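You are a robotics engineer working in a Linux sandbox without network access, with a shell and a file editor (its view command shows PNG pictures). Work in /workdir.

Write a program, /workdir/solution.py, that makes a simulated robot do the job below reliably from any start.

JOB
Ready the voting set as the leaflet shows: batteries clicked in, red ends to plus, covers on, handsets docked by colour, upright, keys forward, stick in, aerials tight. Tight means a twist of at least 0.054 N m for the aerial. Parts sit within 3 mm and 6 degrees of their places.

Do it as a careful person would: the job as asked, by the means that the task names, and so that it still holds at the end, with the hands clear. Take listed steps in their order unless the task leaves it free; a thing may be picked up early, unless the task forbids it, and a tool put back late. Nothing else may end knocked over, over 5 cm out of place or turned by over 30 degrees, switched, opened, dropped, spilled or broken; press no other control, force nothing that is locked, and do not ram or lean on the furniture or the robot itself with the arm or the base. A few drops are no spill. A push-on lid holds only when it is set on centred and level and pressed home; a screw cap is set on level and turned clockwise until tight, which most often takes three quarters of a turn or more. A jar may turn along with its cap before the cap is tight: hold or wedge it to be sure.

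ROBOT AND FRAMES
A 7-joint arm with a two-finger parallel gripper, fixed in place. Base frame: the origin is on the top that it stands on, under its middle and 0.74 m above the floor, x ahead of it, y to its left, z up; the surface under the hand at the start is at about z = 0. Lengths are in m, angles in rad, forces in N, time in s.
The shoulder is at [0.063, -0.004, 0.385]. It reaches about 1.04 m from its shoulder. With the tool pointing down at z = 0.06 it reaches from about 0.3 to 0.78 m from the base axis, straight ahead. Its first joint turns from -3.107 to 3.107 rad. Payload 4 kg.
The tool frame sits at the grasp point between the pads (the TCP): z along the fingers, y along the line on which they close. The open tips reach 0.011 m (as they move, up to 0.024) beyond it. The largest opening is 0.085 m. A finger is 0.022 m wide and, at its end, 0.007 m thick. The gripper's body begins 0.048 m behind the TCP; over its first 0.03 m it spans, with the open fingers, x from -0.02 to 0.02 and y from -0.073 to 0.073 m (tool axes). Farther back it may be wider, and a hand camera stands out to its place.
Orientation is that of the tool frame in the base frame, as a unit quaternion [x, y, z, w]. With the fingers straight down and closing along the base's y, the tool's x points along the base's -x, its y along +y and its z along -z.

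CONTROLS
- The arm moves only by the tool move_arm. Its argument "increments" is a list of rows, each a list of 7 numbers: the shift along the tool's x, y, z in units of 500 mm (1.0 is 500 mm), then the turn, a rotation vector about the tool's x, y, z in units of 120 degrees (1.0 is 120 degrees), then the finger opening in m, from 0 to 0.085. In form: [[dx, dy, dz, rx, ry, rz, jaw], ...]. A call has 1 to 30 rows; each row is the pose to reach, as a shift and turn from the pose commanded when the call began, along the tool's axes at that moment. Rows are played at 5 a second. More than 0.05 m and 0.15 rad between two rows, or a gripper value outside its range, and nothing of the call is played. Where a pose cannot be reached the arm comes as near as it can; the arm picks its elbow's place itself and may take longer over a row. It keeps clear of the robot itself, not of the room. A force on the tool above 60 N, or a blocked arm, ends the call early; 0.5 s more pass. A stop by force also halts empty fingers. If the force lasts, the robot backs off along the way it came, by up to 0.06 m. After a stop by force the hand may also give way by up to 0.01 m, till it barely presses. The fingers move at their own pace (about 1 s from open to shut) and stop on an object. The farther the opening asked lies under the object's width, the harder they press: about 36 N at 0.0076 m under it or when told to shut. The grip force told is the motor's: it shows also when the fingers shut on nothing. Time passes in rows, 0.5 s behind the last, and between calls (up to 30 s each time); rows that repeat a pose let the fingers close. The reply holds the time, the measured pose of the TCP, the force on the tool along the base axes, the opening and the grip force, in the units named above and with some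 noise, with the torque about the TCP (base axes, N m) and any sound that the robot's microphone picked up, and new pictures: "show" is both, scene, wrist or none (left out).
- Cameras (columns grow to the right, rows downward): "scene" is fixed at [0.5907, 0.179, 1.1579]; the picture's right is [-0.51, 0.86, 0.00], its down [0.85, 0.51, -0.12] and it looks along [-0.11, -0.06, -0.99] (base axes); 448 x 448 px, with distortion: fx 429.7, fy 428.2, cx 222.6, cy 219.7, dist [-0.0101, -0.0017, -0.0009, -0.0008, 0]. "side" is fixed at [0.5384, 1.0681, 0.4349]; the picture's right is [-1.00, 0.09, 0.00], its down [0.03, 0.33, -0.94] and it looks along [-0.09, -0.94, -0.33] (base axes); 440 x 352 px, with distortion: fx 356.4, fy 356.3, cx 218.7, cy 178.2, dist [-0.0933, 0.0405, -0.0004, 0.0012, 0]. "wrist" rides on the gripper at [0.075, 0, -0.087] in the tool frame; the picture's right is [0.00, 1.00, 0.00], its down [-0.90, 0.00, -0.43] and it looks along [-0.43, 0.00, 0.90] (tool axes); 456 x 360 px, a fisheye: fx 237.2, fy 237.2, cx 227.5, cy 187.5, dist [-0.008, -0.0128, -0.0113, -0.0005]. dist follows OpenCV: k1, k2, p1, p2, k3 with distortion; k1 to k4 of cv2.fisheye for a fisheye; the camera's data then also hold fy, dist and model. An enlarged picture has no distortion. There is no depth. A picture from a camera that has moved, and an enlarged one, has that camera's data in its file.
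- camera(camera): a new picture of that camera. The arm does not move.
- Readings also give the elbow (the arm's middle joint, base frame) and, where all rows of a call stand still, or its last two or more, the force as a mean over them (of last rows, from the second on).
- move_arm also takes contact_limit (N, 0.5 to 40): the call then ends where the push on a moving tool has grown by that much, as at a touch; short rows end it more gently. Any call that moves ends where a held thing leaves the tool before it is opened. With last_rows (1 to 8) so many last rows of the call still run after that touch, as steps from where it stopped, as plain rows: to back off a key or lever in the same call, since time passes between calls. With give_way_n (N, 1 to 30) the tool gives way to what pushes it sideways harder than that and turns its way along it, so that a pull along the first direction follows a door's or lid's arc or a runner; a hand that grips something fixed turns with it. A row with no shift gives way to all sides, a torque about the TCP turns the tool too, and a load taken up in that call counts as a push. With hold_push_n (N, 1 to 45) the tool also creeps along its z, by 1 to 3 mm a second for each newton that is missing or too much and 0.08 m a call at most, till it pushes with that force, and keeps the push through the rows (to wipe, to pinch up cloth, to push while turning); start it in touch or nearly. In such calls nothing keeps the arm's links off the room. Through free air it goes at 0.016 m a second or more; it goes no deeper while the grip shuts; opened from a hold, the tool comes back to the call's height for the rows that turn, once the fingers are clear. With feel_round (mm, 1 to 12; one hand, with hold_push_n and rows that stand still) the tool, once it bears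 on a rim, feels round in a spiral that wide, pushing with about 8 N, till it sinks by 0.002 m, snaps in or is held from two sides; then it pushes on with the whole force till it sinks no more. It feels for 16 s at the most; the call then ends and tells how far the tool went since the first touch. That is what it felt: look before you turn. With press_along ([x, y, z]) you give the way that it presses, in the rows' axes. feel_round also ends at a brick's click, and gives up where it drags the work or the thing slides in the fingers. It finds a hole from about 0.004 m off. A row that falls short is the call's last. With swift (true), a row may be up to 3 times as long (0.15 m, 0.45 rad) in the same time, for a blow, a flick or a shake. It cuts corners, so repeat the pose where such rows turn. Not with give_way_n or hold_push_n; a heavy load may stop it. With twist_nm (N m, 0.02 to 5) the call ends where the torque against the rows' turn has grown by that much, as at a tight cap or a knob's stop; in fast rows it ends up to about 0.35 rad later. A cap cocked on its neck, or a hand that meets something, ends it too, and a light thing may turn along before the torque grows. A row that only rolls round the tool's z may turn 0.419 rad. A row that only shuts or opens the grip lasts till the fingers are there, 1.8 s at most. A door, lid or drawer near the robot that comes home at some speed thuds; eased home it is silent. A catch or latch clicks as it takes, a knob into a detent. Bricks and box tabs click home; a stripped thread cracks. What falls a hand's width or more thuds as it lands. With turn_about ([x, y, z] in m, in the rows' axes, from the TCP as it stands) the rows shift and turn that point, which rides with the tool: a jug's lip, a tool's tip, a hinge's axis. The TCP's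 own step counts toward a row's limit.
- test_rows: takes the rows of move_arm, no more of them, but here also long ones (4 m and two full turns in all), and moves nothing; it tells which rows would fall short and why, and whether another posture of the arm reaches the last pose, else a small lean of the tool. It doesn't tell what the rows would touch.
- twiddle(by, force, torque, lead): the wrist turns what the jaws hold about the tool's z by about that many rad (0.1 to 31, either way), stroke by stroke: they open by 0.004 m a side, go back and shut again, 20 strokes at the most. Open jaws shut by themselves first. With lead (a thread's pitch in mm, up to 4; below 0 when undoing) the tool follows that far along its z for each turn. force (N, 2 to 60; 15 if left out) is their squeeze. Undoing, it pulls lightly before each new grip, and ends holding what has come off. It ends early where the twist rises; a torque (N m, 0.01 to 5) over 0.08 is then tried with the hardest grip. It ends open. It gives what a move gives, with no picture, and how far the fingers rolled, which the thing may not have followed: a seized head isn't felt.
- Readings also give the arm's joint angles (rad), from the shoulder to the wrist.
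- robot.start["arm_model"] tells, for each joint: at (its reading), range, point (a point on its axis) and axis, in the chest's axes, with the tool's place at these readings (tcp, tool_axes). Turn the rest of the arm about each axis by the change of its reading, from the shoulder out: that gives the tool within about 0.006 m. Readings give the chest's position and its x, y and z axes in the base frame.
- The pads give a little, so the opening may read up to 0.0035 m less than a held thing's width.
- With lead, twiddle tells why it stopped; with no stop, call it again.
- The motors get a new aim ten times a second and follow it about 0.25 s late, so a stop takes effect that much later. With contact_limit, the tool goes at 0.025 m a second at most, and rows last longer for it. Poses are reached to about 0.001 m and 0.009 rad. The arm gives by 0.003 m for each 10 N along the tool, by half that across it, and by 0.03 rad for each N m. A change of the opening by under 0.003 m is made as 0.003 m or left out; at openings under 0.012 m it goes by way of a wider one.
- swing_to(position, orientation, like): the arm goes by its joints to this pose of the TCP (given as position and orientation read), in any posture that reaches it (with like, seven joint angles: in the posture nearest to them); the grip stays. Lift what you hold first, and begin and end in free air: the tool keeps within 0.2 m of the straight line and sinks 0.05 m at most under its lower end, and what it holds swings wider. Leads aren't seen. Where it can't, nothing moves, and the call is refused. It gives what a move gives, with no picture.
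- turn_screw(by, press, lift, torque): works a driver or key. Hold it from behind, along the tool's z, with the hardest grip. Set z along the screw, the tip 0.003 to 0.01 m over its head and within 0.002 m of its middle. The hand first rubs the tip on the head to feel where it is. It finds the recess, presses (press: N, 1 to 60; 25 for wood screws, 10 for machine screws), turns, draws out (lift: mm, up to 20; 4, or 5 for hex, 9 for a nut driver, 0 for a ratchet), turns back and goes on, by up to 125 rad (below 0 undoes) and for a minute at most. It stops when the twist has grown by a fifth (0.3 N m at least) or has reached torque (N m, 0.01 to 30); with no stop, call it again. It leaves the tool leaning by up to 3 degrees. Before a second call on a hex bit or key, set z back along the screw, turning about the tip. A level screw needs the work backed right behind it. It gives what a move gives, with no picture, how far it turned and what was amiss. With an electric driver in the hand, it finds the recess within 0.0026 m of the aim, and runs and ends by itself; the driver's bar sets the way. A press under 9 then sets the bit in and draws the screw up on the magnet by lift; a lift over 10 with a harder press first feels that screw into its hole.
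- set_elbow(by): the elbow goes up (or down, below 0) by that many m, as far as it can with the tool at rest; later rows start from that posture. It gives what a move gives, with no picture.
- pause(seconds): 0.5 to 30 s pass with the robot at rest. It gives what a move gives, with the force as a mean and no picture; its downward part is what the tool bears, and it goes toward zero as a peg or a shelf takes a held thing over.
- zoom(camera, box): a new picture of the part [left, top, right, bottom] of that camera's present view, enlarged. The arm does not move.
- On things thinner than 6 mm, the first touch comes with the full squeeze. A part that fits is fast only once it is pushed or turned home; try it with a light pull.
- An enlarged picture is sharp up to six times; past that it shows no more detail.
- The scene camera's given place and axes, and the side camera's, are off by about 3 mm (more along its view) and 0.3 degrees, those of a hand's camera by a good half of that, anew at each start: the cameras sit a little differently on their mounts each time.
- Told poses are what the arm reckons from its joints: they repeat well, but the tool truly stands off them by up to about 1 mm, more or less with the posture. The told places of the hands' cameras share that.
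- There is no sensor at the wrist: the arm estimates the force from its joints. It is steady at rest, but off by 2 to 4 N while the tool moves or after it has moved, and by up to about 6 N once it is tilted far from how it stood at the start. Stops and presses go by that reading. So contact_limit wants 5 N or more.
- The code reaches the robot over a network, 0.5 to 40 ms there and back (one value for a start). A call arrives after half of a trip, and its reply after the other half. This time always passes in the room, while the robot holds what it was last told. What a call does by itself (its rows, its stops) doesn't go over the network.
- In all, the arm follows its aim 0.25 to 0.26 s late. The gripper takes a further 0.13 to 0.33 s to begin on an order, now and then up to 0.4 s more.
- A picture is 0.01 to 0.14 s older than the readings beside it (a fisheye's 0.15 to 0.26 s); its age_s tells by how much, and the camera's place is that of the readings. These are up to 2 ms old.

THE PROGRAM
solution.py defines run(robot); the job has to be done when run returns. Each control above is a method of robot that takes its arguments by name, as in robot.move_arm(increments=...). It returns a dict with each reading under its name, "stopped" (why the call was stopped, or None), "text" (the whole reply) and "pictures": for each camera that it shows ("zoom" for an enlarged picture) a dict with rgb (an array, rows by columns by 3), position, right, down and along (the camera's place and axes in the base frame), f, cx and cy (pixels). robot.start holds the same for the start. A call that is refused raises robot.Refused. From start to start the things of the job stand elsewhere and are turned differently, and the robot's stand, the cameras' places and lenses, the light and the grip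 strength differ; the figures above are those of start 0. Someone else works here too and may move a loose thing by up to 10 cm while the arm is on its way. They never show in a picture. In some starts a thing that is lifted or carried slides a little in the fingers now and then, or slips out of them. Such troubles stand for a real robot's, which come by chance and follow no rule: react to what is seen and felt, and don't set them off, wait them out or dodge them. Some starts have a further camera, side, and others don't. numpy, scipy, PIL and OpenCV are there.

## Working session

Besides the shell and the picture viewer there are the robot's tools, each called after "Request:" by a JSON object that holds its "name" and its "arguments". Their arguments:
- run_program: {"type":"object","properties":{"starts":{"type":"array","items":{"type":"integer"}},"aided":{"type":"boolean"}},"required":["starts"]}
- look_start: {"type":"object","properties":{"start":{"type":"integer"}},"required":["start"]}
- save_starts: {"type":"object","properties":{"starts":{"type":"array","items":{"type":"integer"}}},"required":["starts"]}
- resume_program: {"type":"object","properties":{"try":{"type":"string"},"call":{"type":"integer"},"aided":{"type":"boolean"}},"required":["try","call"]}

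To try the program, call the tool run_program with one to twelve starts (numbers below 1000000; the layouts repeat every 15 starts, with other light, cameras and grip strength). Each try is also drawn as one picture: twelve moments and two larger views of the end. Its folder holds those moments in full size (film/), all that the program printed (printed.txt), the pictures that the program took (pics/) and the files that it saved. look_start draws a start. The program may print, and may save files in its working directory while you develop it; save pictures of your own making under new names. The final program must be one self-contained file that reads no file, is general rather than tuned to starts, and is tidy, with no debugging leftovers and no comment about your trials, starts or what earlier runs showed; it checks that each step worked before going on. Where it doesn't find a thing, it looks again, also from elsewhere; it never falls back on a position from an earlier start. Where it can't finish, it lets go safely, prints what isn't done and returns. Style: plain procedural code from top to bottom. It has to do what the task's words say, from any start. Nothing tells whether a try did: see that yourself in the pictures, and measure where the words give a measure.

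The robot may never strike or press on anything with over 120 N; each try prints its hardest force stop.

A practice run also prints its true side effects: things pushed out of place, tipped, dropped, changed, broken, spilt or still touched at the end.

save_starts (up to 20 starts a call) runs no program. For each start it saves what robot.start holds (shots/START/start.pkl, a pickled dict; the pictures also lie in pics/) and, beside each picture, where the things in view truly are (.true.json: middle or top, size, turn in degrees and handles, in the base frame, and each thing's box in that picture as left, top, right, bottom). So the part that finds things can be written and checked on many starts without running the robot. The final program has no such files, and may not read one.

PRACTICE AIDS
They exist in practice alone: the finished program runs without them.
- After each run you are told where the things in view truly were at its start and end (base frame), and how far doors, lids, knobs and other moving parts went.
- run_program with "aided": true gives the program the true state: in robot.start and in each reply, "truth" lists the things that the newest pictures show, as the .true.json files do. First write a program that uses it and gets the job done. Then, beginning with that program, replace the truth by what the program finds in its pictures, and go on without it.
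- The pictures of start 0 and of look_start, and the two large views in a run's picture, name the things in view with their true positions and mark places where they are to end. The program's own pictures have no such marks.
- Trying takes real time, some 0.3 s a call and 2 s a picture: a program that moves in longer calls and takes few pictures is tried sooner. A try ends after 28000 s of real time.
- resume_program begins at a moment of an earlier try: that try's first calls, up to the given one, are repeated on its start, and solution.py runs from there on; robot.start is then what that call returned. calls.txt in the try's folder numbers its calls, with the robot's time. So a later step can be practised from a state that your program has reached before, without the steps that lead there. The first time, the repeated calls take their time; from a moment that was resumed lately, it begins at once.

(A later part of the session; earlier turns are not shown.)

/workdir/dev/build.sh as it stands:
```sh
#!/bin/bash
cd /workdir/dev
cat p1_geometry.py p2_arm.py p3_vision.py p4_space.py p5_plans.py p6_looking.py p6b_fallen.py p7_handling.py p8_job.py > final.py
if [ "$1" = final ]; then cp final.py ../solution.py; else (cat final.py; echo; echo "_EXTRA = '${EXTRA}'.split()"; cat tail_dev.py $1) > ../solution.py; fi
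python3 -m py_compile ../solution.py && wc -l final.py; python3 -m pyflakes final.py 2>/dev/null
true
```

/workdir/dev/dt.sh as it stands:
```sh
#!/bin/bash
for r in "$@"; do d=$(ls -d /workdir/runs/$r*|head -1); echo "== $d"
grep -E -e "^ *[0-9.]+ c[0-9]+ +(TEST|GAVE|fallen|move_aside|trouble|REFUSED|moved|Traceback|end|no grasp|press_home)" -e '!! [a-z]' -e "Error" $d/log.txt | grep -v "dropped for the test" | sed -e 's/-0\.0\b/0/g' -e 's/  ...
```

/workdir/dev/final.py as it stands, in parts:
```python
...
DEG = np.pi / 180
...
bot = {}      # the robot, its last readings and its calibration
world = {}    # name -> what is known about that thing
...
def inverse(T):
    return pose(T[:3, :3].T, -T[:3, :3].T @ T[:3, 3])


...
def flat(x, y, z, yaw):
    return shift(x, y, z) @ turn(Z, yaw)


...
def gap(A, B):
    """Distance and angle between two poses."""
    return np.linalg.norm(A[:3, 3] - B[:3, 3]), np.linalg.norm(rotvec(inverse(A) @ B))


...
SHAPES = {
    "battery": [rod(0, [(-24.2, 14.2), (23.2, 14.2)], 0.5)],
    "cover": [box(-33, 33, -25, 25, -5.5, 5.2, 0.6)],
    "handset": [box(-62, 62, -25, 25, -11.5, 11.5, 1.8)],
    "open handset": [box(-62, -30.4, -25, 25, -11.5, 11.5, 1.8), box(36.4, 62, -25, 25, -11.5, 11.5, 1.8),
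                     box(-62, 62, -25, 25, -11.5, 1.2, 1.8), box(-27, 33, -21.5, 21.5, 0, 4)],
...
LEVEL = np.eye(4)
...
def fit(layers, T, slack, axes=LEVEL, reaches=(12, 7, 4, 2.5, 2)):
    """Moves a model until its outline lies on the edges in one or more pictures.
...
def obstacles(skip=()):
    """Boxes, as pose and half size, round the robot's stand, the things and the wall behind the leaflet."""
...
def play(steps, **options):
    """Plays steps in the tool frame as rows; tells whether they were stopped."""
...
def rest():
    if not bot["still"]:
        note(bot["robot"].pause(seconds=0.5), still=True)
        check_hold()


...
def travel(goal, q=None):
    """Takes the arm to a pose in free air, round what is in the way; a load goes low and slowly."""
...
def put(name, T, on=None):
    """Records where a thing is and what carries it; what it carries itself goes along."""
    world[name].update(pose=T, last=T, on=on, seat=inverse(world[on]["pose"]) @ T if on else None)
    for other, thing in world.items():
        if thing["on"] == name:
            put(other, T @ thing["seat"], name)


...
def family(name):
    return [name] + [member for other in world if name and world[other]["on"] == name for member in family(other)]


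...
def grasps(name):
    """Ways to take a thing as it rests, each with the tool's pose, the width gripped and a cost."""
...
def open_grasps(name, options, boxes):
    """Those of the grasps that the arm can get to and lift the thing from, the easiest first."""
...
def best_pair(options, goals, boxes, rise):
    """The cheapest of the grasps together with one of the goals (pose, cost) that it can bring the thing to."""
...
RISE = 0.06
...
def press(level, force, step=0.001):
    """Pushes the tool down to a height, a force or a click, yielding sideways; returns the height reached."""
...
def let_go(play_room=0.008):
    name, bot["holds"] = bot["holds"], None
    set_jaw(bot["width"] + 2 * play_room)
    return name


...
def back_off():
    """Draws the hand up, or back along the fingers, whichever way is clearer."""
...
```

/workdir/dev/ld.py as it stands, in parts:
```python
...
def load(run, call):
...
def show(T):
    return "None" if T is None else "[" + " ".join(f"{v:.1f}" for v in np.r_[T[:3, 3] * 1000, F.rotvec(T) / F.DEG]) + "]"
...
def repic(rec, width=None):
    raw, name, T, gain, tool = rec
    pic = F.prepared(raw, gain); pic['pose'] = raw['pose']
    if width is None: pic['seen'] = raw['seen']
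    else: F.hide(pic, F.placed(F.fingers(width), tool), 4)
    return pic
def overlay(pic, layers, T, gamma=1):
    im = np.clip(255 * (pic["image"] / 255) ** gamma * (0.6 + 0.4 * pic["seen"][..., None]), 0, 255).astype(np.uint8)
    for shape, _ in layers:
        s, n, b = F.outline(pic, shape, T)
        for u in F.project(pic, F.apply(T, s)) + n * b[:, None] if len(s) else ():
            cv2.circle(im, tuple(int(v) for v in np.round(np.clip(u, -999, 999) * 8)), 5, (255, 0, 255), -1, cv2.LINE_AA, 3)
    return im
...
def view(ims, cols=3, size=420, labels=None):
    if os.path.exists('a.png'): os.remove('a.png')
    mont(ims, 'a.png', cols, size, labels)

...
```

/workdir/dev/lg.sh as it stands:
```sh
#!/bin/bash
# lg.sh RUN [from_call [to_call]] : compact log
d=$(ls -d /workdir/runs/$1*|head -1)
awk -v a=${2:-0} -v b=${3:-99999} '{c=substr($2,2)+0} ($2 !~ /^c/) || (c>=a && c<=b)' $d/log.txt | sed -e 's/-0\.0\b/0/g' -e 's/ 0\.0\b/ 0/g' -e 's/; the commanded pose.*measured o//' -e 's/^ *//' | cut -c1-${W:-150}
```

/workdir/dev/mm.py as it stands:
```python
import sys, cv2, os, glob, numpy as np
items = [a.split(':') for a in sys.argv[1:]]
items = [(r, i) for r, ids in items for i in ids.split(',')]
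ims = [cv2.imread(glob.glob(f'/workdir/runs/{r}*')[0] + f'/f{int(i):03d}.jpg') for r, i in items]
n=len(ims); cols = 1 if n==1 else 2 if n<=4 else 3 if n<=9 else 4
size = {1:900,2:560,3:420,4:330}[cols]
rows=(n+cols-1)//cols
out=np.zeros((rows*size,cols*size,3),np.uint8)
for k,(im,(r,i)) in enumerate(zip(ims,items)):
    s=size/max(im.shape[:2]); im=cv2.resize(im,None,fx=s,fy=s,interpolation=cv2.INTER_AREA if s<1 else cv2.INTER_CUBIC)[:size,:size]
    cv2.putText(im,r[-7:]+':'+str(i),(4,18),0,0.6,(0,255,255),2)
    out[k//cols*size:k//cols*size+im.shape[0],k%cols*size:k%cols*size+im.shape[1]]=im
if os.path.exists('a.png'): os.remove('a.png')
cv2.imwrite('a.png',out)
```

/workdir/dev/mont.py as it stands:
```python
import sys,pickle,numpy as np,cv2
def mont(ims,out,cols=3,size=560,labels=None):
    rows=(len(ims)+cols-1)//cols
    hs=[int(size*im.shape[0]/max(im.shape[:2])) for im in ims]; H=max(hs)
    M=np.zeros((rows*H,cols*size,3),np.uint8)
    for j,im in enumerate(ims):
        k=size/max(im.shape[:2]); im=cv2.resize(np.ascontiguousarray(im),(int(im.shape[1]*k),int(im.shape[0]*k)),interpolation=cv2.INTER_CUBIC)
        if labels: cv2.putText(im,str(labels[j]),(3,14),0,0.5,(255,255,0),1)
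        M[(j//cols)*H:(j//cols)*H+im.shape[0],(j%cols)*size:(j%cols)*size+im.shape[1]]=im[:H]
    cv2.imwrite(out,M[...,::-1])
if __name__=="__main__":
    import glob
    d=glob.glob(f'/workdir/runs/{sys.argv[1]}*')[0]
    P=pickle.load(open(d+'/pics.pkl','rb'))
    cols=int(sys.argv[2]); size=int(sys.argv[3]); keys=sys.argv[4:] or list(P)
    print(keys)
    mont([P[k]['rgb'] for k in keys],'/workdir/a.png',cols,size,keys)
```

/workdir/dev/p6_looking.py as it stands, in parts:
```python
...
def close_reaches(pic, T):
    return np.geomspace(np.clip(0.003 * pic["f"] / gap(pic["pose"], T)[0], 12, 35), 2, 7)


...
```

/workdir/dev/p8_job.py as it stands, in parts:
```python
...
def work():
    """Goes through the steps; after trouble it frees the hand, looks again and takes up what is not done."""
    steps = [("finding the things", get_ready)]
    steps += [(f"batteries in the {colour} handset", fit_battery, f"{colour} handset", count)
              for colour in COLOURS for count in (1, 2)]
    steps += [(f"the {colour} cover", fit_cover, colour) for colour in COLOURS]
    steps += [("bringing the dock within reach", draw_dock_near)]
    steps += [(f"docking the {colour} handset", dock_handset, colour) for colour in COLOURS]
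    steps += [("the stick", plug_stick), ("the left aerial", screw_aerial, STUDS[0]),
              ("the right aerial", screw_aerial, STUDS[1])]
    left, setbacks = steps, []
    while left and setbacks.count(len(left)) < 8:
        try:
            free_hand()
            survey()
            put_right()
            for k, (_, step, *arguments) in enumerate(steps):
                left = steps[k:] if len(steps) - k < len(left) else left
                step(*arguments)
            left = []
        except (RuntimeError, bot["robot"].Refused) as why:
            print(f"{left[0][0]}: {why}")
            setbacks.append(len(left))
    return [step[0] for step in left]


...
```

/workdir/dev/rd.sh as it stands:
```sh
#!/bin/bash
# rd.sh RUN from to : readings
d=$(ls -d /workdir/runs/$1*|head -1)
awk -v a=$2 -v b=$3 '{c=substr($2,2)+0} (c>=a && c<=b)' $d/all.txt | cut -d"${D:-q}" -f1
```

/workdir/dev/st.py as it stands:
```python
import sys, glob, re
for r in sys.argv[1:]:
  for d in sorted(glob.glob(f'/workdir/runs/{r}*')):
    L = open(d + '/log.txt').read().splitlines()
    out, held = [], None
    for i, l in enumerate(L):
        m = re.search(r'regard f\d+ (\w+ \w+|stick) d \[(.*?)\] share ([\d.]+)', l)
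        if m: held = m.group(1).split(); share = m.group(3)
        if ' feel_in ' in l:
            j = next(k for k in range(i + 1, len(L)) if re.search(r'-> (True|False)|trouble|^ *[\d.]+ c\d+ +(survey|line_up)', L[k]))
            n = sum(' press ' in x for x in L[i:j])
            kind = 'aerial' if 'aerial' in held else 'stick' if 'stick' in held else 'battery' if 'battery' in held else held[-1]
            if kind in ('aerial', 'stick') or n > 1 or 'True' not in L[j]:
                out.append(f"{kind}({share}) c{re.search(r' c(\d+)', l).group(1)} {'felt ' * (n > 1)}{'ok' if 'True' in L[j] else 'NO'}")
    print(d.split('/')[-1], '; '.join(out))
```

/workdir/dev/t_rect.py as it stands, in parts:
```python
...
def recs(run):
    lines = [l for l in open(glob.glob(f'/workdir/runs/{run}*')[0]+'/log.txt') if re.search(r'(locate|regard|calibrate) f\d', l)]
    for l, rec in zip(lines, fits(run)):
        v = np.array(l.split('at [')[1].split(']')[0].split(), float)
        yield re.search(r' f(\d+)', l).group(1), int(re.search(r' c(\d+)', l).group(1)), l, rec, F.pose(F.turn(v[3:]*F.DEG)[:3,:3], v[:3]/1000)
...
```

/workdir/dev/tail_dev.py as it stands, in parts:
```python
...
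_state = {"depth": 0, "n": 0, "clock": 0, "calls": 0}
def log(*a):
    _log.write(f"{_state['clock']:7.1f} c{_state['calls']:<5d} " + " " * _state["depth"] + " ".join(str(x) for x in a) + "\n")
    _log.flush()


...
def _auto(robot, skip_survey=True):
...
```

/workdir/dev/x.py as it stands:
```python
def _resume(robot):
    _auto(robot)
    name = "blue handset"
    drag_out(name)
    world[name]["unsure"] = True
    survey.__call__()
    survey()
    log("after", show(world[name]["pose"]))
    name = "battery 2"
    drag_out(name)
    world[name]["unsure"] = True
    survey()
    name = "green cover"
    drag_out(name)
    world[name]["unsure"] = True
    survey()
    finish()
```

```bash
cd /workdir/dev; for r in 033_start10 035_start12 035_start13; do ./lg.sh $r | grep -B3 "slipped" | grep -vE "^--" | cut -c1-110; done; ./lg.sh 035_start11 | grep -E "take (stick|aerial|.* handset)" | cut -c1-60
```

```text
117.3 c92    take battery 2 fn
122.6 c97     locate f008 battery 2 d [0.6 0.5 0.3 0 0 0.2] share 0.86 at [396.8 369.4 7.4 0 0 -178.7]
131.7 c104    !! stopped in row 5: the held thing left the toolne [] z 89.3 F [-1.0, -0.3, 1.3] w 0.0059
133.2 c105    trouble the battery 2 slipped out of the fingers
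870.0 c731     line_up fn
870.0 c731      low way len 0.04 top 0.129 0.2s q [1.51, 1.36, 0.66, 1.06, 0.17, 1.48, -2.23]
872.3 c732      !! stopped in row 9: the held thing left the toolne [] z 103.0 F [0.6, -0.5, 0.2] w 0.0413
873.8 c733      trouble the green handset slipped out of the fingers
902.1 c753     top lead 0.37
902.1 c753     locate f057 green handset d [0.2 -0.4 0.5 0 0 0.2] share 0.98 at [415.9 328.9 12.0 0 0 14.6]
910.4 c759     !! stopped in row 4: the held thing left the toolne [] z 87.3 F [-0.8, -0.3, -0.3] w 0.0413
911.9 c760     trouble the green handset slipped out of the fingers
47.1 c33    line_up fn orange handset
47.1 c33     low way len 0.12 top 0.101 0.3s q [0.6, 0.78, -0.16, 1.87, 0.21, 0.51, 2.51]
53.5 c35     !! stopped in row 12: the held thing left the toolne [] z 98.4 F [-0.7, -0.5, 0.3] w 0.0048
55.0 c36     trouble the battery 1 slipped out of the fingers
141.1 c102   take battery 3 fn
150.2 c107    locate f011 battery 3 d [0.4 -0.5 0.2 0 0 0] share 0.78 at [609.1 241.7 7.3 0 0 46.3]
159.2 c114    !! stopped in row 4: the held thing left the toolne [] z 88.9 F [0.5, -0.8, 1.5] w 0.006
160.8 c115    trouble the battery 3 slipped out of the fingers
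352.1 c277   line_up fn green handset
352.1 c277    low way len 0.52 top 0.100 0.3s q [0.93, 0.9, 0, 1.53, 0, 0.7, -2.5]
353.4 c278    !! stopped in row 3: the held thing left the toolne [] z 90.7 F [0.8, 1.0, 1.0] w 0.006
354.9 c279    trouble the battery 5 slipped out of the fingers
964.9 c827    top lead 0.32
964.9 c827    locate f062 green handset d [-0.1 -0.4 0.7 0.2 0 0] share 0.91 at [429.5 370.3 61.9 -23.7 -87.7 
975.5 c835    !! stopped in row 5: the held thing left the toolne [] z 180.1 F [-0.8, -1.0, 0.3] w 0.0407
977.1 c836    trouble the green handset slipped out of the fingers
1015.2 c864   line_up fn dock
1015.2 c864    low way len 0.38 top 0.219 0.2s q [0.0, 0.42, -0.01, 2.03, 0, 0.7, -0.8]
1018.7 c865    !! stopped in row 14: the held thing left the toolne [] z 196.0 F [-0.5, -0.1, 0.5] w 0.0396
1020.2 c866    trouble the green handset slipped out of the fingers
156.8 c130     line_up fn
156.8 c130      low way len 0.22 top 0.087 0.6s q [1.1, 1.05, -0.03, 1.39, -0.01, 1.22, -0.07]
160.3 c131      followed miss 0.0011 q [0.99, 1.07, -0.23, 1.39, 0.16, 1.23, -0.2]
161.3 c132      trouble the green handset slipped out of the fingers
129.5 c112    take green handset fn
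654.4 c581    take orange handset fn
693.0 c615   take orange handset fn
745.2 c667    take green handset fn
793.1 c703   take green handset fn
844.5 c743    take blue handset fn
882.7 c774   take blue handset fn
937.6 c830   take stick fn
1040.2 c934   take aerial 1 fn
1218.5 c978   take aerial 2 fn
```

```bash
cd /workdir/dev; cat > slip_x.py <<'E'

_dice = np.random.default_rng(SEED)
_budget = BUDGET
_follow2 = follow


def follow(way):
    kind = world[bot["holds"]]["kind"]
    length = np.cumsum([0] + [gap(a, b)[0] for a, b in zip(way, way[1:])])
    if _budget.get(kind, 0) and _dice.random() < CHANCE:
        _budget[kind] -= 1
        k = int(np.searchsorted(length, _dice.uniform(-0.03, min(0.3, length[-1]))))
        if k:
            _follow2(way[:k + 1])
        log("TEST drop", bot["holds"], show(world[bot["holds"]]["pose"]))
        bot["robot"].move_arm(increments=[[0, 0, 0, 0, 0, 0, min(0.085, bot["width"] + 0.01)]] * 2)
        play([LEVEL] * 3)
    return _follow2(way)
E
cat > slip.sh <<'E'
#!/bin/bash
# slip.sh SEED CHANCE BUDGET
cd /workdir/dev
sed -e "s/SEED/$1/" -e "s/CHANCE/$2/" -e "s/BUDGET/$3/" slip_x.py > x.py; EXTRA="drag_out" ./build.sh x.py
E
chmod +x slip.sh; ./slip.sh 1 0.7 '{"stick": 3, "aerial": 4}'; sed -n 828,831p ../runs/035_start11/calls.txt
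```

```text
2368 final.py
828 935.2 s move_arm
829 936.3 s move_arm
830 937.6 s move_arm
831 939.2 s move_arm
```

Request:
{"name": "resume_program", "arguments": {"try": "035_start11", "call": 830, "aided": true}}

```text
start 11: the program ran to its end; ended at 2057 s after 675 calls; force stops 0; side effects: none; picture: runs/036_start11/film.png
truly, at the start (base frame, m): voting dock middle [0.513, 0.015, 0.027], turned -144.0 degrees; blue voting handset middle [0.341, 0.106, 0.012], turned 122.0 degrees; green voting handset middle [0.229, -0.002, 0.012], turned -124.0 degrees; orange voting handset middle [0.391, 0.317, 0.012], turned -71.0 degrees; battery middle [0.466, 0.229, 0.007], turned 37.0 degrees; battery middle [0.482, 0.176, 0.007], turned -102.0 degrees; blue battery cover middle [0.782, 0.361, 0.006], turned 90.0 degrees; battery middle [0.752, 0.174, 0.007], turned 28.0 degrees; battery middle [0.565, 0.459, 0.007], turned 34.0 degrees; green battery cover middle [0.616, 0.196, 0.006], turned -45.0 degrees; battery middle [0.805, 0.15, 0.007], turned 35.0 degrees; battery middle [0.513, 0.35, 0.007], turned 136.0 degrees; orange battery cover middle [0.695, 0.244, 0.006], turned -114.0 degrees; aerial middle [0.364, -0.109, 0.05], turned -103.0 degrees; aerial middle [0.342, -0.206, 0.05], turned -103.0 degrees; receiver stick middle [0.353, -0.157, 0.035], turned -103.0 degrees
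truly, at the end (base frame, m): voting dock middle [0.512, 0.015, 0.027], turned -144.0 degrees; blue voting handset middle [0.569, 0.075, 0.083], turned -55.0 degrees; green voting handset middle [0.503, 0.027, 0.083], turned -55.0 degrees; orange voting handset middle [0.438, -0.019, 0.083], turned -54.0 degrees; battery middle [0.445, -0.014, 0.086], turned -144.0 degrees; battery middle [0.511, 0.032, 0.086], turned -144.0 degrees; blue battery cover middle [0.572, 0.07, 0.086], turned 48.0 degrees; battery middle [0.496, 0.021, 0.086], turned -159.0 degrees; battery middle [0.576, 0.08, 0.086], turned -144.0 degrees; green battery cover middle [0.507, 0.022, 0.086], turned -52.0 degrees; battery middle [0.562, 0.069, 0.086], turned -141.0 degrees; battery middle [0.431, -0.025, 0.086], turned 35.0 degrees; orange battery cover middle [0.441, -0.024, 0.086], turned -57.0 degrees; aerial middle [0.632, 0.049, 0.091], turned -97.0 degrees; aerial middle [0.442, -0.087, 0.091], turned 175.0 degrees; receiver stick middle [0.503, -0.041, 0.058], turned 36.0 degrees
the stick: the stick slipped out of the fingers
the stick: the stick slipped out of the fingers
the stick: the stick slipped out of the fingers
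the stick: the stick does not show clearly
the stick: the stick does not show clearly
the right aerial: the aerial 2 slipped out of the fingers
the right aerial: the aerial 2 slipped out of the fingers
the right aerial: the aerial 2 slipped out of the fingers
the right aerial: the aerial 2 slipped out of the fingers
Not done: []
```

```bash
cd /workdir/dev; W=150 ./dt.sh 036_start11; python3 st.py 036
```

```text
== /workdir/runs/036_start11
c853 TEST drop stick [500.9 -45.8 123.5 0.2 -0.6 -143.3]
c855 trouble the stick slipped out of the fingers
c862 fallen f003 stick [539.6 -6.0 64.1] yaw -15 tilt 46 truth ([0.535, -0.023, 0.05], -33, 90) 0.7s
c871 fallen f005 stick [534.7 -24.3 54.8] yaw 149 tilt 86 truth ([0.535, -0.023, 0.05], -33, 90) 1.1s
c871 move_aside stick
c888 TEST drop stick [448.3 145.2 76.6 -1.1 -91.9 -3.2]
c890 trouble the stick slipped out of the fingers
c898 fallen f006 stick [445.2 175.5 17.8] yaw 25 tilt 53 truth ([0.452, 0.163, 0.005], -135, 90) 0.7s
c905 fallen f008 stick [444.5 171.1 6.3] yaw 46 tilt 87 truth ([0.452, 0.163, 0.005], -135, 90) 1.1s
c905 move_aside stick list
c920 TEST drop stick [450.8 164.2 64.3 -84.7 -35.4 35.4]
c922 trouble the stick slipped out of the fingers
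c930 fallen f010 stick [430.7 144.2 10.2] yaw -130 tilt 86 truth ([0.43, 0.141, 0.005], 46, 90) 0.7s
c937 fallen f012 stick [431.1 141.1 6.1] yaw -133 tilt 88 truth ([0.43, 0.141, 0.005], 46, 90) 1.1s
c937 move_aside stick list
c943 moved stick [0.3 0 59.0 0 2.1 0]
c983 moved stick [2.1 -26.8 0 0 0 -68.3]
c984 trouble the stick does not show clearly
c990 fallen f017 stick [423.0 174.4 18.3] yaw 14 tilt 50 truth ([0.424, 0.167, 0.005], -150, 90) 0.7s
c997 fallen f019 stick [422.9 168.7 5.9] yaw 32 tilt 85 truth ([0.424, 0.167, 0.005], -150, 90) 1.1s
c997 move_aside stick list
c997 move_aside stick
c1029 move_aside stick list
c1063 moved stick [2.0 -11.6 0 0 0 89.4]
c1064 trouble the stick does not show clearly
c1071 fallen f025 stick [404.0 173.8 12.7] yaw -76 tilt 70 truth ([0.403, 0.17, 0.005], 90, 90) 0.8s
c1079 fallen f027 stick [404.3 170.5 6.6] yaw -92 tilt 83 truth ([0.403, 0.17, 0.005], 90, 90) 1.3s
c1079 move_aside stick list
c1079 move_aside stick
c1108 move_aside stick list
c1242 !! the twist at the wrist rose to the torque asked for ['fingers rolled: 9.826'] z 132.4 F [2.1, 0.4, -1.1] w 0.0177
c1243 !! the twist at the wrist rose to the torque asked for ['fingers rolled: 0.035'] z 132.2 F [2.4, -0.8, -0.4] w 0.0177
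c1262 TEST drop aerial 2 [444.8 -185.1 129.2 0.1 -0.1 -102.3]
c1264 trouble the aerial 2 slipped out of the fingers
c1271 fallen f043 aerial 2 None truth ([0.49, -0.103, 0.007], -73, 90) 0.7s
c1277 fallen f045 aerial 2 None truth ([0.49, -0.103, 0.007], -73, 90) 0.8s
c1280 fallen f047 aerial 2 [488.1 -101.3 7.7] yaw 62 tilt 95 truth ([0.49, -0.103, 0.007], -73, 90) 0.7s
c1287 fallen f049 aerial 2 [490.8 -101.9 6.9] yaw 107 tilt 89 truth ([0.49, -0.103, 0.007], -73, 90) 1.2s
c1287 move_aside aerial 2 list
c1294 move_aside aerial 2
c1311 TEST drop aerial 2 [395.9 -223.5 94.2 52.5 72.6 -55.8]
c1313 trouble the aerial 2 slipped out of the fingers
c1320 fallen f052 aerial 2 [415.6 -273.7 6.9] yaw 16 tilt 94 truth ([0.416, -0.275, 0.007], -161, 90) 0.7s
c1329 fallen f054 aerial 2 [416.6 -275.8 6.8] yaw 20 tilt 92 truth ([0.416, -0.275, 0.007], -161, 90) 1.3s
c1329 move_aside aerial 2 list
c1344 TEST drop aerial 2 [415.2 -284.3 70.6 53.7 74.0 -33.1]
c1346 trouble the aerial 2 slipped out of the fingers
c1354 fallen f056 aerial 2 [427.0 -283.8 7.3] yaw 30 tilt 95 truth ([0.427, -0.285, 0.007], 33, 90) 0.9s
c1363 fallen f058 aerial 2 [427.5 -285.2 6.8] yaw 34 tilt 92 truth ([0.427, -0.285, 0.007], 33, 90) 1.1s
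c1363 move_aside aerial 2 list
c1363 move_aside aerial 2
c1393 move_aside aerial 2 list
c1408 TEST drop aerial 2 [388.0 -349.7 66.8 90.8 52.3 -90.8]
c1410 trouble the aerial 2 slipped out of the fingers
c1418 fallen f062 aerial 2 [388.5 -348.8 6.9] yaw -51 tilt 94 truth ([0.388, -0.349, 0.007], -28, 90) 0.7s
c1425 fallen f064 aerial 2 [388.4 -349.9 6.9] yaw -28 tilt 89 truth ([0.388, -0.349, 0.007], -28, 90) 1.0s
c1425 move_aside aerial 2 list
c1500 !! the twist at the wrist rose to the torque asked for ['fingers rolled: 10.14'] z 133.1 F [2.3, 0.1, 0.1] w 0.0173
c1501 !! the twist at the wrist rose to the torque asked for ['fingers rolled: 0.035'] z 132.9 F [1.2, 0.2, 0.5] w 0.0163
c1505 end
036_start11 stick(0.91) c1166 ok; aerial(0.66) c1225 ok; aerial(0.74) c1486 ok
```

```bash
cd /workdir/dev; ./lg.sh 036_start11 937 1170 | grep -E "locate|regard|set_down|pitch|press|-> 0" | cut -c1-140
```

```text
1108.3 c944     locate f013 stick d [-0.2 -0.1 0 0 -0.4 0] share 0.81 at [387.9 182.5 4.7 43.3 -99.5 -99.5]
1111.3 c948     locate f014 stick d [-0.5 0 0.2 0 0.1 0] share 0.78 at [387.8 182.7 4.7 43.4 -99.4 -99.4]
1121.2 c955     -> {pitch=-0.785 offset=0.000 width=0.019 opening=0.035 cost=2.146 total=2.534}
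1121.2 c955    set_down [410.0 190.0 23.0 0 0 30.0]
1135.5 c962      regard f015 stick d [0.0 1.1 -1.5 0.3 0 0.2] share 0.80 at [409.6 190.4 81.6 0.6 0.5 29.8]
1141.9 c968     press 0.0213 3
1147.7 c976      -> 0.0349
1157.9 c984    locate f016 stick d [1.4 -0.1 -0.1 0 0 -4.8] share 0.12 at [426.0 167.2 22.9 0 0 -43.1]
1187.3 c1002     locate f020 stick d [0.5 0.6 0.5 0 0 0] share 0.83 at [423.2 167.2 5.4 87.7 23.8 23.8]
1198.9 c1011     -> {pitch=0.262 offset=0.000 width=0.019 opening=0.035 cost=2.260 total=3.005}
1198.9 c1011    set_down [430.0 170.0 4.8 0 127.3 127.3]
1211.8 c1017      regard f021 stick d [0.2 -0.8 0.9 0.4 0.1 -0.3] share 0.71 at [429.5 170.6 64.4 0.4 -127.9 -126.5]
1219.5 c1024     press 0.0113 3
1221.7 c1027      -> 0.0292
1231.3 c1035     locate f022 stick d [0.4 0.3 0.7 0 -0.2 0] share 0.82 at [430.3 171.6 5.0 0.1 127.2 127.2]
1240.2 c1041     -> {pitch=0.995 offset=0.000 width=0.019 opening=0.035 cost=2.050 total=2.236}
1240.2 c1041    set_down [430.0 170.0 23.0 0 0 -90.0]
1246.9 c1045      regard f023 stick d [0 -0.6 4.4 -12.5 0 0] share 0.46 at [429.7 170.1 87.0 -9.5 9.7 -89.7]
1252.6 c1050     press 0.0224 3
1256.9 c1056      -> 0.0374
1265.8 c1064   locate f024 stick d [-4.1 -0.8 0 0 0 0.9] share 0.36 at [414.8 167.3 23.0 0 0 0.4]
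1297.3 c1084     locate f028 stick d [0.4 -0.3 -1.5 0 0.1 0] share 0.67 at [403.8 169.8 4.5 69.6 -68.9 -68.9]
1308.8 c1093     -> {pitch=0.000 offset=0.000 width=0.046 opening=0.062 cost=2.357 total=2.877}
1308.8 c1093    set_down [410.0 190.0 4.8 29.6 -110.4 -110.4]
1312.7 c1096      regard f029 stick d [1.2 -0.9 -0.6 -0.1 0.2 -1.0] share 0.94 at [409.0 188.6 63.8 31.1 -109.9 -111.1]
1319.2 c1102     press 0.0075 3
1322.1 c1106      -> 0.0244
1338.4 c1115     locate f030 stick d [0.5 0.2 0.7 0 0 0] share 0.82 at [409.0 191.7 5.0 29.6 -110.4 -110.4]
1347.3 c1121     -> {pitch=0.995 offset=0.000 width=0.019 opening=0.035 cost=2.077 total=2.262}
1347.3 c1121    set_down [410.0 190.0 23.0 0 0 -90.0]
1353.3 c1125      regard f031 stick d [-0.5 -5.5 3.5 -17.4 0 0] share 0.44 at [404.6 190.3 86.1 -13.6 13.4 -89.0]
1360.8 c1132     press 0.0235 3
1365.1 c1138      -> 0.0386
1374.0 c1146   locate f032 stick d [1.2 -0.6 0 0 0 0.1] share 0.76 at [409.3 189.6 23.0 0 0 -90.1]
1384.2 c1154   -> {pitch=0.000 offset=0.000 width=0.019 opening=0.035 cost=0.000 total=0.048}
1390.5 c1158   regard f033 stick d [0.0 0.4 -0.9 1.1 0.1 0.1] share 0.91 at [503.5 -41.2 123.4 0.4 -1.4 -144.3]
1390.5 c1160   locate f034 dock d [-1.0 -0.5 -0.3 0 0 0] share 0.98 at [512.6 15.5 22.4 0 0 -144.3]
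1396.4 c1166  locate f035 dock d [0.3 -0.4 -0.4 0 0 0] share 1.00 at [512.2 15.6 21.9 0 0 -144.3]
```

```bash
cd /workdir/dev; python3 mm.py 036_start11:15,23,31,21,29,33 >/dev/null; ./rd.sh 036_start11 966 979
```

```text
1140.0 c966 [399.1 208.5 40.5 128.4 -74.2 53.4] F [-0.6, -1.5, -0.6] M [0.06, -0.07, 0.28] w 0.0187 35.0 
1141.0 c967 [400.9 207.9 39.6 127.8 -74.2 53.4] F [-0.2, -1.2, -0.8] M [-0.13, -0.05, 0.26] w 0.0187 34.8 
1141.9 c968 [399.6 208.2 40.5 128.9 -74.2 53.3] F [0.1, -1.9, -0.5] M [0.07, 0.03, 0.13] w 0.0187 34.3 
1142.6 c969 [399.6 208.3 39.4 128.9 -74.2 53.3] F [0.0, -1.6, -0.6] M [0.07, -0.09, 0.18] w 0.0187 34.5 
1143.3 c970 [399.5 208.2 38.3 128.9 -74.2 53.3] F [0.3, -1.6, -1.1] M [0.04, 0.02, 0.22] w 0.0187 34.0 
1144.0 c971 [399.5 208.2 37.1 128.9 -74.2 53.3] F [0.4, -1.5, -1.0] M [0.01, -0.15, 0.16] w 0.0187 33.9 
1144.8 c972 [399.5 208.3 35.9 128.9 -74.2 53.3] F [0.5, -1.4, -1.5] M [0.01, -0.13, 0.09] w 0.0187 34.5 
1145.5 c973 [399.5 208.3 35.9 128.9 -74.2 53.3] F [0.5, -1.3, -1.4] M [0.0, -0.13, 0.06] w 0.0187 34.4 
1146.2 c974 [399.6 208.1 35.0 128.9 -74.2 53.3] F [-0.1, -1.4, -1.1] M [-0.1, -0.12, 0.13] w 0.0187 33.7 
1146.9 c975 [399.6 208.3 34.9 128.9 -74.2 53.3] F [-0.3, -1.5, 1.4] M [-0.18, -0.16, 0.12] w 0.0187 34.8 
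1147.7 c976 [399.6 208.3 34.9 128.6 -74.1 53.4] F [-0.4, -1.3, 3.9] M [-0.22, -0.12, 0.09] w 0.0187 34.3 
1149.4 c977 [399.4 208.3 34.8 128.6 -74.1 53.4] F [0.0, -1.7, -1.3] M [-0.1, -0.15, 0.17] w 0.0347 0.0 
1151.1 c978 [377.9 245.0 75.1 128.6 -74.0 53.5] F [-0.1, -1.4, -0.9] M [0.07, -0.13, 0.16] w 0.0347 0.1 
1152.8 c979 [382.5 248.4 103.7 135.5 -79.9 36.5] F [1.5, -1.2, -0.2] M [-0.04, 0.14, 0.02] w 0.0347 0.0 
```

View /workdir/dev/a.png

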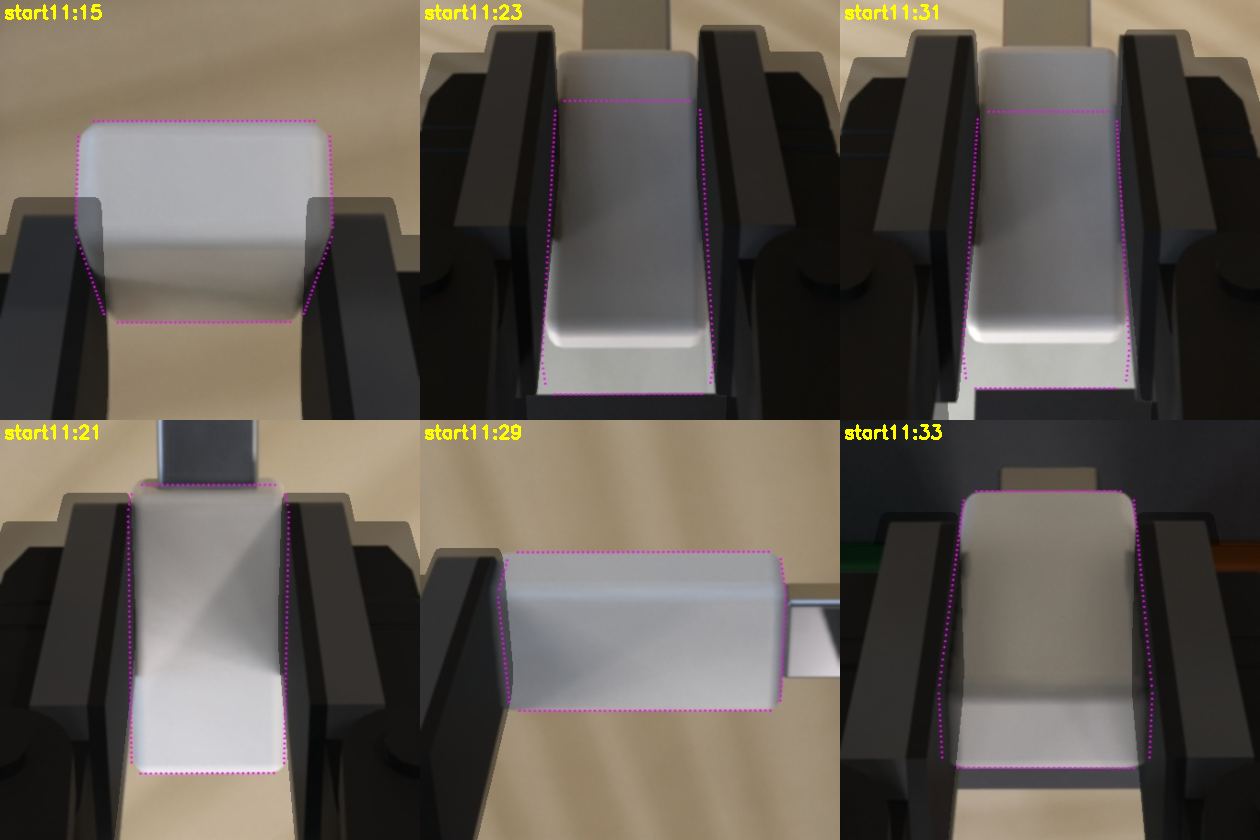

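```bash
cd /workdir/dev; cat > t_a.py <<'E'
from t_rect import *
ims = []
for f, c, l, rec, T in recs('036_start11'):
    if f in ('023', '031', '015'):
        pic = repic(rec)
        ims.append(overlay(pic, [(F.SHAPES['stick'] + [F.PLUG], 0)], rec[2], 0.7))
        layers = [(pic, F.SHAPES['stick'], 'white')]
        for reaches in (F.close_reaches(pic, rec[2]), (12, 7, 4, 2.5, 2)):
            T2, s = F.fit(layers, rec[2], (0.001, 0.0003, 0.002, 0.004, 0.02, 0.004), rec[4], reaches)
            print(f, show(F.inverse(rec[2]) @ T2), s)
view(ims, 3, 400)
E
python3 t_a.py; cat t_reg.py
```

```text
015 [0.0 1.1 -1.5 0.3 0.0 0.2] 0.8
015 [0.0 -0.9 -1.5 -0.0 0.0 0.0] 0.18487394957983194
023 [-0.1 -0.6 -2.4 0.0 -0.0 0.0] 0.36065573770491804
023 [-0.1 -0.3 -2.3 -0.0 -0.0 0.0] 0.4032258064516129
031 [-0.5 -1.2 -3.3 0.1 -0.0 0.0] 0.32608695652173914
031 [-0.3 -0.3 -0.2 0.1 -0.0 0.0] 0.06493506493506493
from t_rect import *
MM = 0.001
kinds = sys.argv[1].split(',')
for run in sys.argv[2:]:
    for f, c, l, rec, T in recs(run):
        if 'regard' in l and any(k in l for k in kinds):
            load(run, c); name = rec[1]; T0 = rec[2]; tool = rec[4]
            pic = repic(rec)
            res = []
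            for slack in ((0.0005, 0.0003, 0.003, 0.004, 0.01, 0.004), (0.004, 0.0003, 0.002, 0.004, 0.01, 0.004), (0.004, 0.0003, 0.002, 0.004, 0.12, 0.004)):
                T1, share = F.fit(F.layers_of(pic, name), T0, slack, tool, F.close_reaches(pic, T0))
                d = F.inverse(tool) @ T1 @ F.inverse(T0) @ tool
                v = tool[:3, :3].T @ (T1[:3, 3] - T0[:3, 3]) * 1000
                res.append('%5.1f %5.1f p%5.1f s%.2f' % (v[0], v[2], F.rotvec(d)[1] / F.DEG, share))
            print(run[-6:], f, name[-7:], l.split('share')[1][:5], '|', ' | '.join(res))
```

View /workdir/dev/a.png

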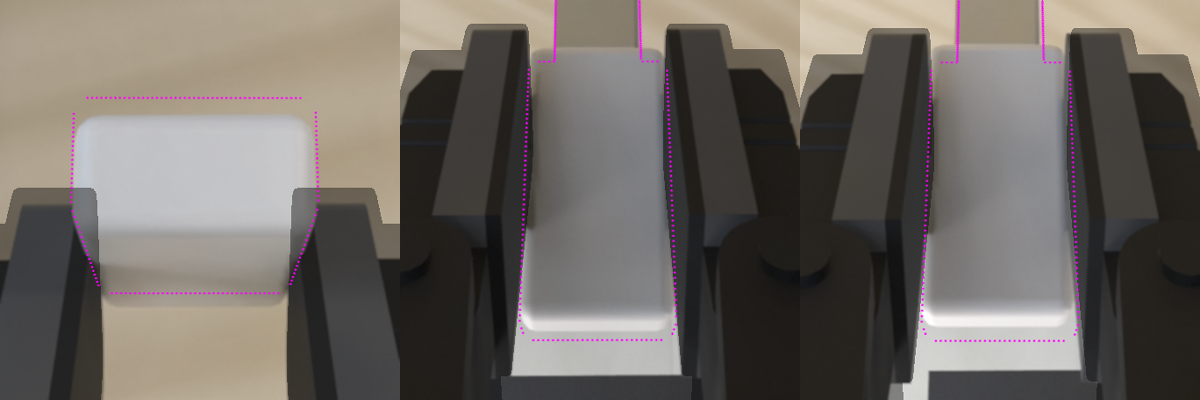

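```bash
cd /workdir/dev; cat > t_a.py <<'E'
from ld import *
for c in (906, 1030, 1109):
    load('036_start11', c)
    name = 'stick'
    print(c, show(F.world[name]['pose']))
    goals = [(F.world["dock"]["pose"] @ F.flat(0.04, 0.04, 0.0415, a), 0) for a in (0, np.pi)]
    gs = [g for g in F.grasps(name) if 0.015 < g['width'] < 0.02]
    opts = F.open_grasps(name, gs, F.obstacles([name]))
    print([(round(o['pitch'] / F.DEG), round(float(o['offset']), 3)) for o in opts])
    p = F.best_pair(opts, goals, F.obstacles([name]), F.RISE)
    print(p and (p['pitch'], p['total']))
    good = [(round(g['pitch'] / F.DEG), round(float(g['offset']), 3), round(p['total'], 2)) for g in gs for p in [F.best_pair([dict(g, q=F.bot['joints'], held=F.inverse(g['tool']) @ F.world[name]['pose'])], goals, F.obstacles([name]), F.RISE)] if p]
    print('would do', good)
E
python3 t_a.py
```

```text
906 [451.9 162.4 4.8 -84.9 -35.4 35.4]
[(-45, 0.0), (-15, 0.0), (-30, 0.0), (0, 0.0), (-45, 0.007), (-45, -0.007), (45, 0.0), (-15, -0.007), (-15, 0.007), (15, 0.0), (-30, 0.007), (-30, -0.007), (57, 0.0), (30, 0.0), (0, 0.007), (0, -0.007), (0, 0.0), (15, 0.0), (-45, 0.0), (45, -0.007), (45, 0.007), (-15, 0.0), (57, -0.007), (15, 0.007), (-30, 0.0), (15, -0.007), (57, 0.007), (30, -0.007), (30, 0.007), (0, 0.0), (0, 0.007), (0, -0.007), (15, 0.007), (15, -0.007), (-45, 0.007), (-45, -0.007), (45, 0.0), (-15, -0.007), (-15, 0.007), (15, 0.0)]
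None
would do [(-57, 0.0, np.float64(2.1)), (-57, 0.0, np.float64(2.7)), (-57, 0.007, np.float64(2.39)), (-57, 0.007, np.float64(2.99))]
1030 [430.1 170.1 4.8 0.0 127.3 127.3]
[(57, 0.0), (45, 0.0), (30, 0.0), (15, 0.0), (-45, 0.0), (0, 0.0), (-30, 0.0), (57, 0.007), (57, -0.007), (45, -0.007), (45, 0.007), (30, 0.007), (30, -0.007), (-15, 0.0), (15, -0.007), (15, 0.007), (-45, 0.007), (-45, -0.007), (0, 0.0), (0, -0.007), (0, 0.007), (-30, 0.007), (-30, -0.007), (57, 0.0), (-15, 0.0), (45, 0.0), (30, 0.0), (-15, 0.007), (-15, -0.007), (15, 0.0), (-45, 0.0), (0, 0.007), (0, -0.007), (0, 0.0), (-30, 0.0), (57, 0.007), (57, -0.007), (15, 0.0), (-15, -0.007), (-15, 0.007)]
None
would do [(-57, 0.0, np.float64(2.39)), (-57, 0.0, np.float64(2.99)), (-57, 0.007, np.float64(2.69)), (-57, 0.007, np.float64(3.29))]
1109 [410.5 190.0 4.8 29.6 -110.4 -110.4]
[(-45, 0.0), (-30, 0.0), (-15, 0.0), (57, 0.0), (45, 0.0), (30, 0.0), (-45, 0.007), (-45, -0.007), (0, 0.0), (15, 0.0), (-30, 0.007), (0, 0.0), (-30, -0.007), (-15, 0.007), (-15, -0.007), (57, -0.007), (57, 0.007), (45, -0.007), (45, 0.007), (30, -0.007), (30, 0.007), (-45, 0.0), (0, 0.007), (0, -0.007), (15, 0.007), (15, -0.007), (-15, 0.0), (15, 0.0), (0, 0.007), (-30, 0.0), (0, -0.007), (-15, 0.0), (57, 0.0), (45, 0.0), (30, 0.0), (-45, 0.007), (-45, -0.007), (0, 0.0), (15, 0.0), (-15, 0.007)]
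None
would do [(-57, 0.0, np.float64(2.2)), (-57, 0.0, np.float64(2.8)), (-57, 0.007, np.float64(2.49)), (-57, 0.007, np.float64(3.09))]
```

```bash
cd /workdir/dev; cat > x.py <<'E'
def _tr(tag):
    r = bot["robot"].camera(camera="wrist")
    t = [t for t in _state["truth"] if "stick" in t["name"]][0]
    print(tag, t["centre"], t["yaw"], t["tilt"], "F", bot["force"], "z", round(bot["tool"][2, 3] * 1000, 1))


def _resume(robot):
    _auto(robot)
    _tr("before")
    press(0.0213, 3)
    _tr("pressed")
    let_go()
    _tr("open")
    rest()
    _tr("rest")
    back_off()
    _tr("back")
E
./build.sh x.py
```

```text
2368 final.py
```

Request:
{"name": "resume_program", "arguments": {"try": "036_start11", "call": 968, "aided": true}}

```text
start 11: the program ran to its end; ended at 1152 s after 16 calls; force stops 0; side effects: none; picture: runs/037_start11/film.png
truly, at the start (base frame, m): voting dock middle [0.513, 0.015, 0.027], turned -144.0 degrees; blue voting handset middle [0.341, 0.106, 0.012], turned 122.0 degrees; green voting handset middle [0.229, -0.002, 0.012], turned -124.0 degrees; orange voting handset middle [0.391, 0.317, 0.012], turned -71.0 degrees; battery middle [0.466, 0.229, 0.007], turned 37.0 degrees; battery middle [0.482, 0.176, 0.007], turned -102.0 degrees; blue battery cover middle [0.782, 0.361, 0.006], turned 90.0 degrees; battery middle [0.752, 0.174, 0.007], turned 28.0 degrees; battery middle [0.565, 0.459, 0.007], turned 34.0 degrees; green battery cover middle [0.616, 0.196, 0.006], turned -45.0 degrees; battery middle [0.805, 0.15, 0.007], turned 35.0 degrees; battery middle [0.513, 0.35, 0.007], turned 136.0 degrees; orange battery cover middle [0.695, 0.244, 0.006], turned -114.0 degrees; aerial middle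 [0.364, -0.109, 0.05], turned -103.0 degrees; aerial middle [0.342, -0.206, 0.05], turned -103.0 degrees; receiver stick middle [0.353, -0.157, 0.035], turned -103.0 degrees
truly, at the end (base frame, m): voting dock middle [0.513, 0.015, 0.027], turned -144.0 degrees; blue voting handset middle [0.569, 0.075, 0.083], turned -50.0 degrees; green voting handset middle [0.503, 0.027, 0.083], turned -51.0 degrees; orange voting handset middle [0.438, -0.02, 0.083], turned -54.0 degrees; blue battery cover middle [0.572, 0.07, 0.086], turned 37.0 degrees; green battery cover middle [0.507, 0.022, 0.086], turned -35.0 degrees; orange battery cover middle [0.442, -0.024, 0.086], turned -57.0 degrees; aerial middle [0.364, -0.109, 0.05], turned -103.0 degrees; aerial middle [0.342, -0.206, 0.05], turned -103.0 degrees; receiver stick middle [0.41, 0.19, 0.023], turned -150.0 degrees; cell rack middle [0.604, 0.315, 0.005], turned -135.0 degrees; aerial rack middle [0.353, -0.157, 0.011], turned -103.0 degrees
before [0.41, 0.19, 0.029] -150.0 0 F [ 0.1 -1.9 -0.5] z 40.5
pressed [0.41, 0.19, 0.023] -150.0 1 F [ 0.2 -2.1  3.4] z 34.9
open [0.41, 0.19, 0.023] -150.0 0 F [ 0.8 -2.3 -1.6] z 34.8
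rest [0.41, 0.19, 0.023] -150.0 0 F [ 0.7 -2.3 -1.9] z 34.9
back [0.41, 0.19, 0.023] -150.0 0 F [-0.1 -2.5 -0.1] z 75.3
```

```bash
cd /workdir/dev; D=F ./rd.sh 036_start11 977 984; D=F ./rd.sh 036_start11 1056 1064; cat > x.py <<'E'
def _tr(tag):
    r = bot["robot"].camera(camera="wrist")
    t = [t for t in _state["truth"] if "stick" in t["name"]][0]
    print(tag, t["centre"], t["yaw"], t["tilt"], show(bot["tool"]))

_swing = swing
def swing(goal, like):
    _swing(goal, like)
    _tr("swing")

def _resume(robot):
    _auto(robot)
    press(0.0213, 3)
    let_go()
    put("stick", flat(0.41, 0.19, 0.023, 30 * DEG))
    back_off()
    _tr("back")
    name = "stick"
    def goals():
        return [(world["dock"]["pose"] @ flat(0.04, 0.04, 0.0415, a), 0) for a in (0, np.pi)]
    options = open_grasps(name, [g for g in grasps(name) if 0.015 < g["width"] < 0.02], obstacles(family(name)))
    plan = best_pair(options, goals(), obstacles(family(name)), RISE)
    travel(plan["hover"], plan["q"])
    rest()
    _tr("hover")
E
./build.sh x.py
```

```text
1149.4 c977 [399.4 208.3 34.8 128.6 -74.1 53.4] 
1151.1 c978 [377.9 245.0 75.1 128.6 -74.0 53.5] 
1152.8 c979 [382.5 248.4 103.7 135.5 -79.9 36.5] 
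1155.5 c980 [405.8 218.7 124.3 153.6 -88.0 5.7] 
1156.9 c981 [409.2 190.4 102.9 155.9 -90.0 0.2] 
1157.9 c982 [409.2 190.2 102.7 155.8 -90.1 0.2] 
1256.9 c1056 [449.9 170.1 37.4 172.2 0.7 -51.8] 
1258.0 c1057 [449.7 169.8 36.1 172.2 0.7 -51.8] 
1259.5 c1058 [482.9 170.8 86.2 172.2 0.5 -51.6] 
1261.1 c1059 [498.8 187.0 126.3 176.7 2.5 -33.2] 
1263.5 c1060 [466.5 189.3 133.5 -178.9 -2.0 2.5] 
1264.8 c1061 [430.5 170.1 102.9 -179.9 0.4 -0.0] 
1265.8 c1062 [430.7 170.0 102.8 -179.9 0.2 -0.0] 
2368 final.py
```

Request:
{"name": "resume_program", "arguments": {"try": "036_start11", "call": 968, "aided": true}}

```text
start 11: the program ran to its end; ended at 1158 s after 19 calls; force stops 0; side effects: none; picture: runs/038_start11/film.png
truly, at the start (base frame, m): voting dock middle [0.513, 0.015, 0.027], turned -144.0 degrees; blue voting handset middle [0.341, 0.106, 0.012], turned 122.0 degrees; green voting handset middle [0.229, -0.002, 0.012], turned -124.0 degrees; orange voting handset middle [0.391, 0.317, 0.012], turned -71.0 degrees; battery middle [0.466, 0.229, 0.007], turned 37.0 degrees; battery middle [0.482, 0.176, 0.007], turned -102.0 degrees; blue battery cover middle [0.782, 0.361, 0.006], turned 90.0 degrees; battery middle [0.752, 0.174, 0.007], turned 28.0 degrees; battery middle [0.565, 0.459, 0.007], turned 34.0 degrees; green battery cover middle [0.616, 0.196, 0.006], turned -45.0 degrees; battery middle [0.805, 0.15, 0.007], turned 35.0 degrees; battery middle [0.513, 0.35, 0.007], turned 136.0 degrees; orange battery cover middle [0.695, 0.244, 0.006], turned -114.0 degrees; aerial middle [0.364, -0.109, 0.05], turned -103.0 degrees; aerial middle [0.342, -0.206, 0.05], turned -103.0 degrees; receiver stick middle [0.353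, -0.157, 0.035], turned -103.0 degrees
truly, at the end (base frame, m): voting dock middle [0.513, 0.015, 0.027], turned -144.0 degrees; blue voting handset middle [0.569, 0.075, 0.083], turned -50.0 degrees; green voting handset middle [0.503, 0.027, 0.083], turned -51.0 degrees; orange voting handset middle [0.438, -0.02, 0.083], turned -54.0 degrees; blue battery cover middle [0.572, 0.07, 0.086], turned 37.0 degrees; green battery cover middle [0.507, 0.022, 0.086], turned -35.0 degrees; orange battery cover middle [0.442, -0.024, 0.086], turned -57.0 degrees; aerial middle [0.364, -0.109, 0.05], turned -103.0 degrees; aerial middle [0.342, -0.206, 0.05], turned -103.0 degrees; receiver stick middle [0.41, 0.19, 0.023], turned -150.0 degrees; cell rack middle [0.604, 0.315, 0.005], turned -135.0 degrees; aerial rack middle [0.353, -0.157, 0.011], turned -103.0 degrees; leaflet middle [0.667, -0.167, 0.133], turned -129.0 degrees
back [0.41, 0.19, 0.023] -150.0 0 [378.4 244.7 75.3 128.6 -74.0 53.5]
swing [0.41, 0.19, 0.023] -150.0 0 [382.4 248.0 104.5 135.8 -79.9 36.2]
swing [0.41, 0.19, 0.023] -150.0 0 [406.5 218.7 124.6 153.5 -87.8 5.5]
swing [0.41, 0.19, 0.023] -150.0 0 [409.6 189.5 102.4 155.8 -90.1 -0.2]
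hover [0.41, 0.19, 0.023] -150.0 0 [409.8 189.9 102.7 -155.8 89.9 -0.0]
```

```bash
cd /workdir/dev; sed -i 's/setbacks.count(len(left)) < 8/setbacks.count(len(left)) < 12/' p8_job.py; ./slip.sh 2 0.35 '{"battery": 3, "cover": 2, "handset": 4, "stick": 1, "aerial": 1}'
```

```text
2368 final.py
```

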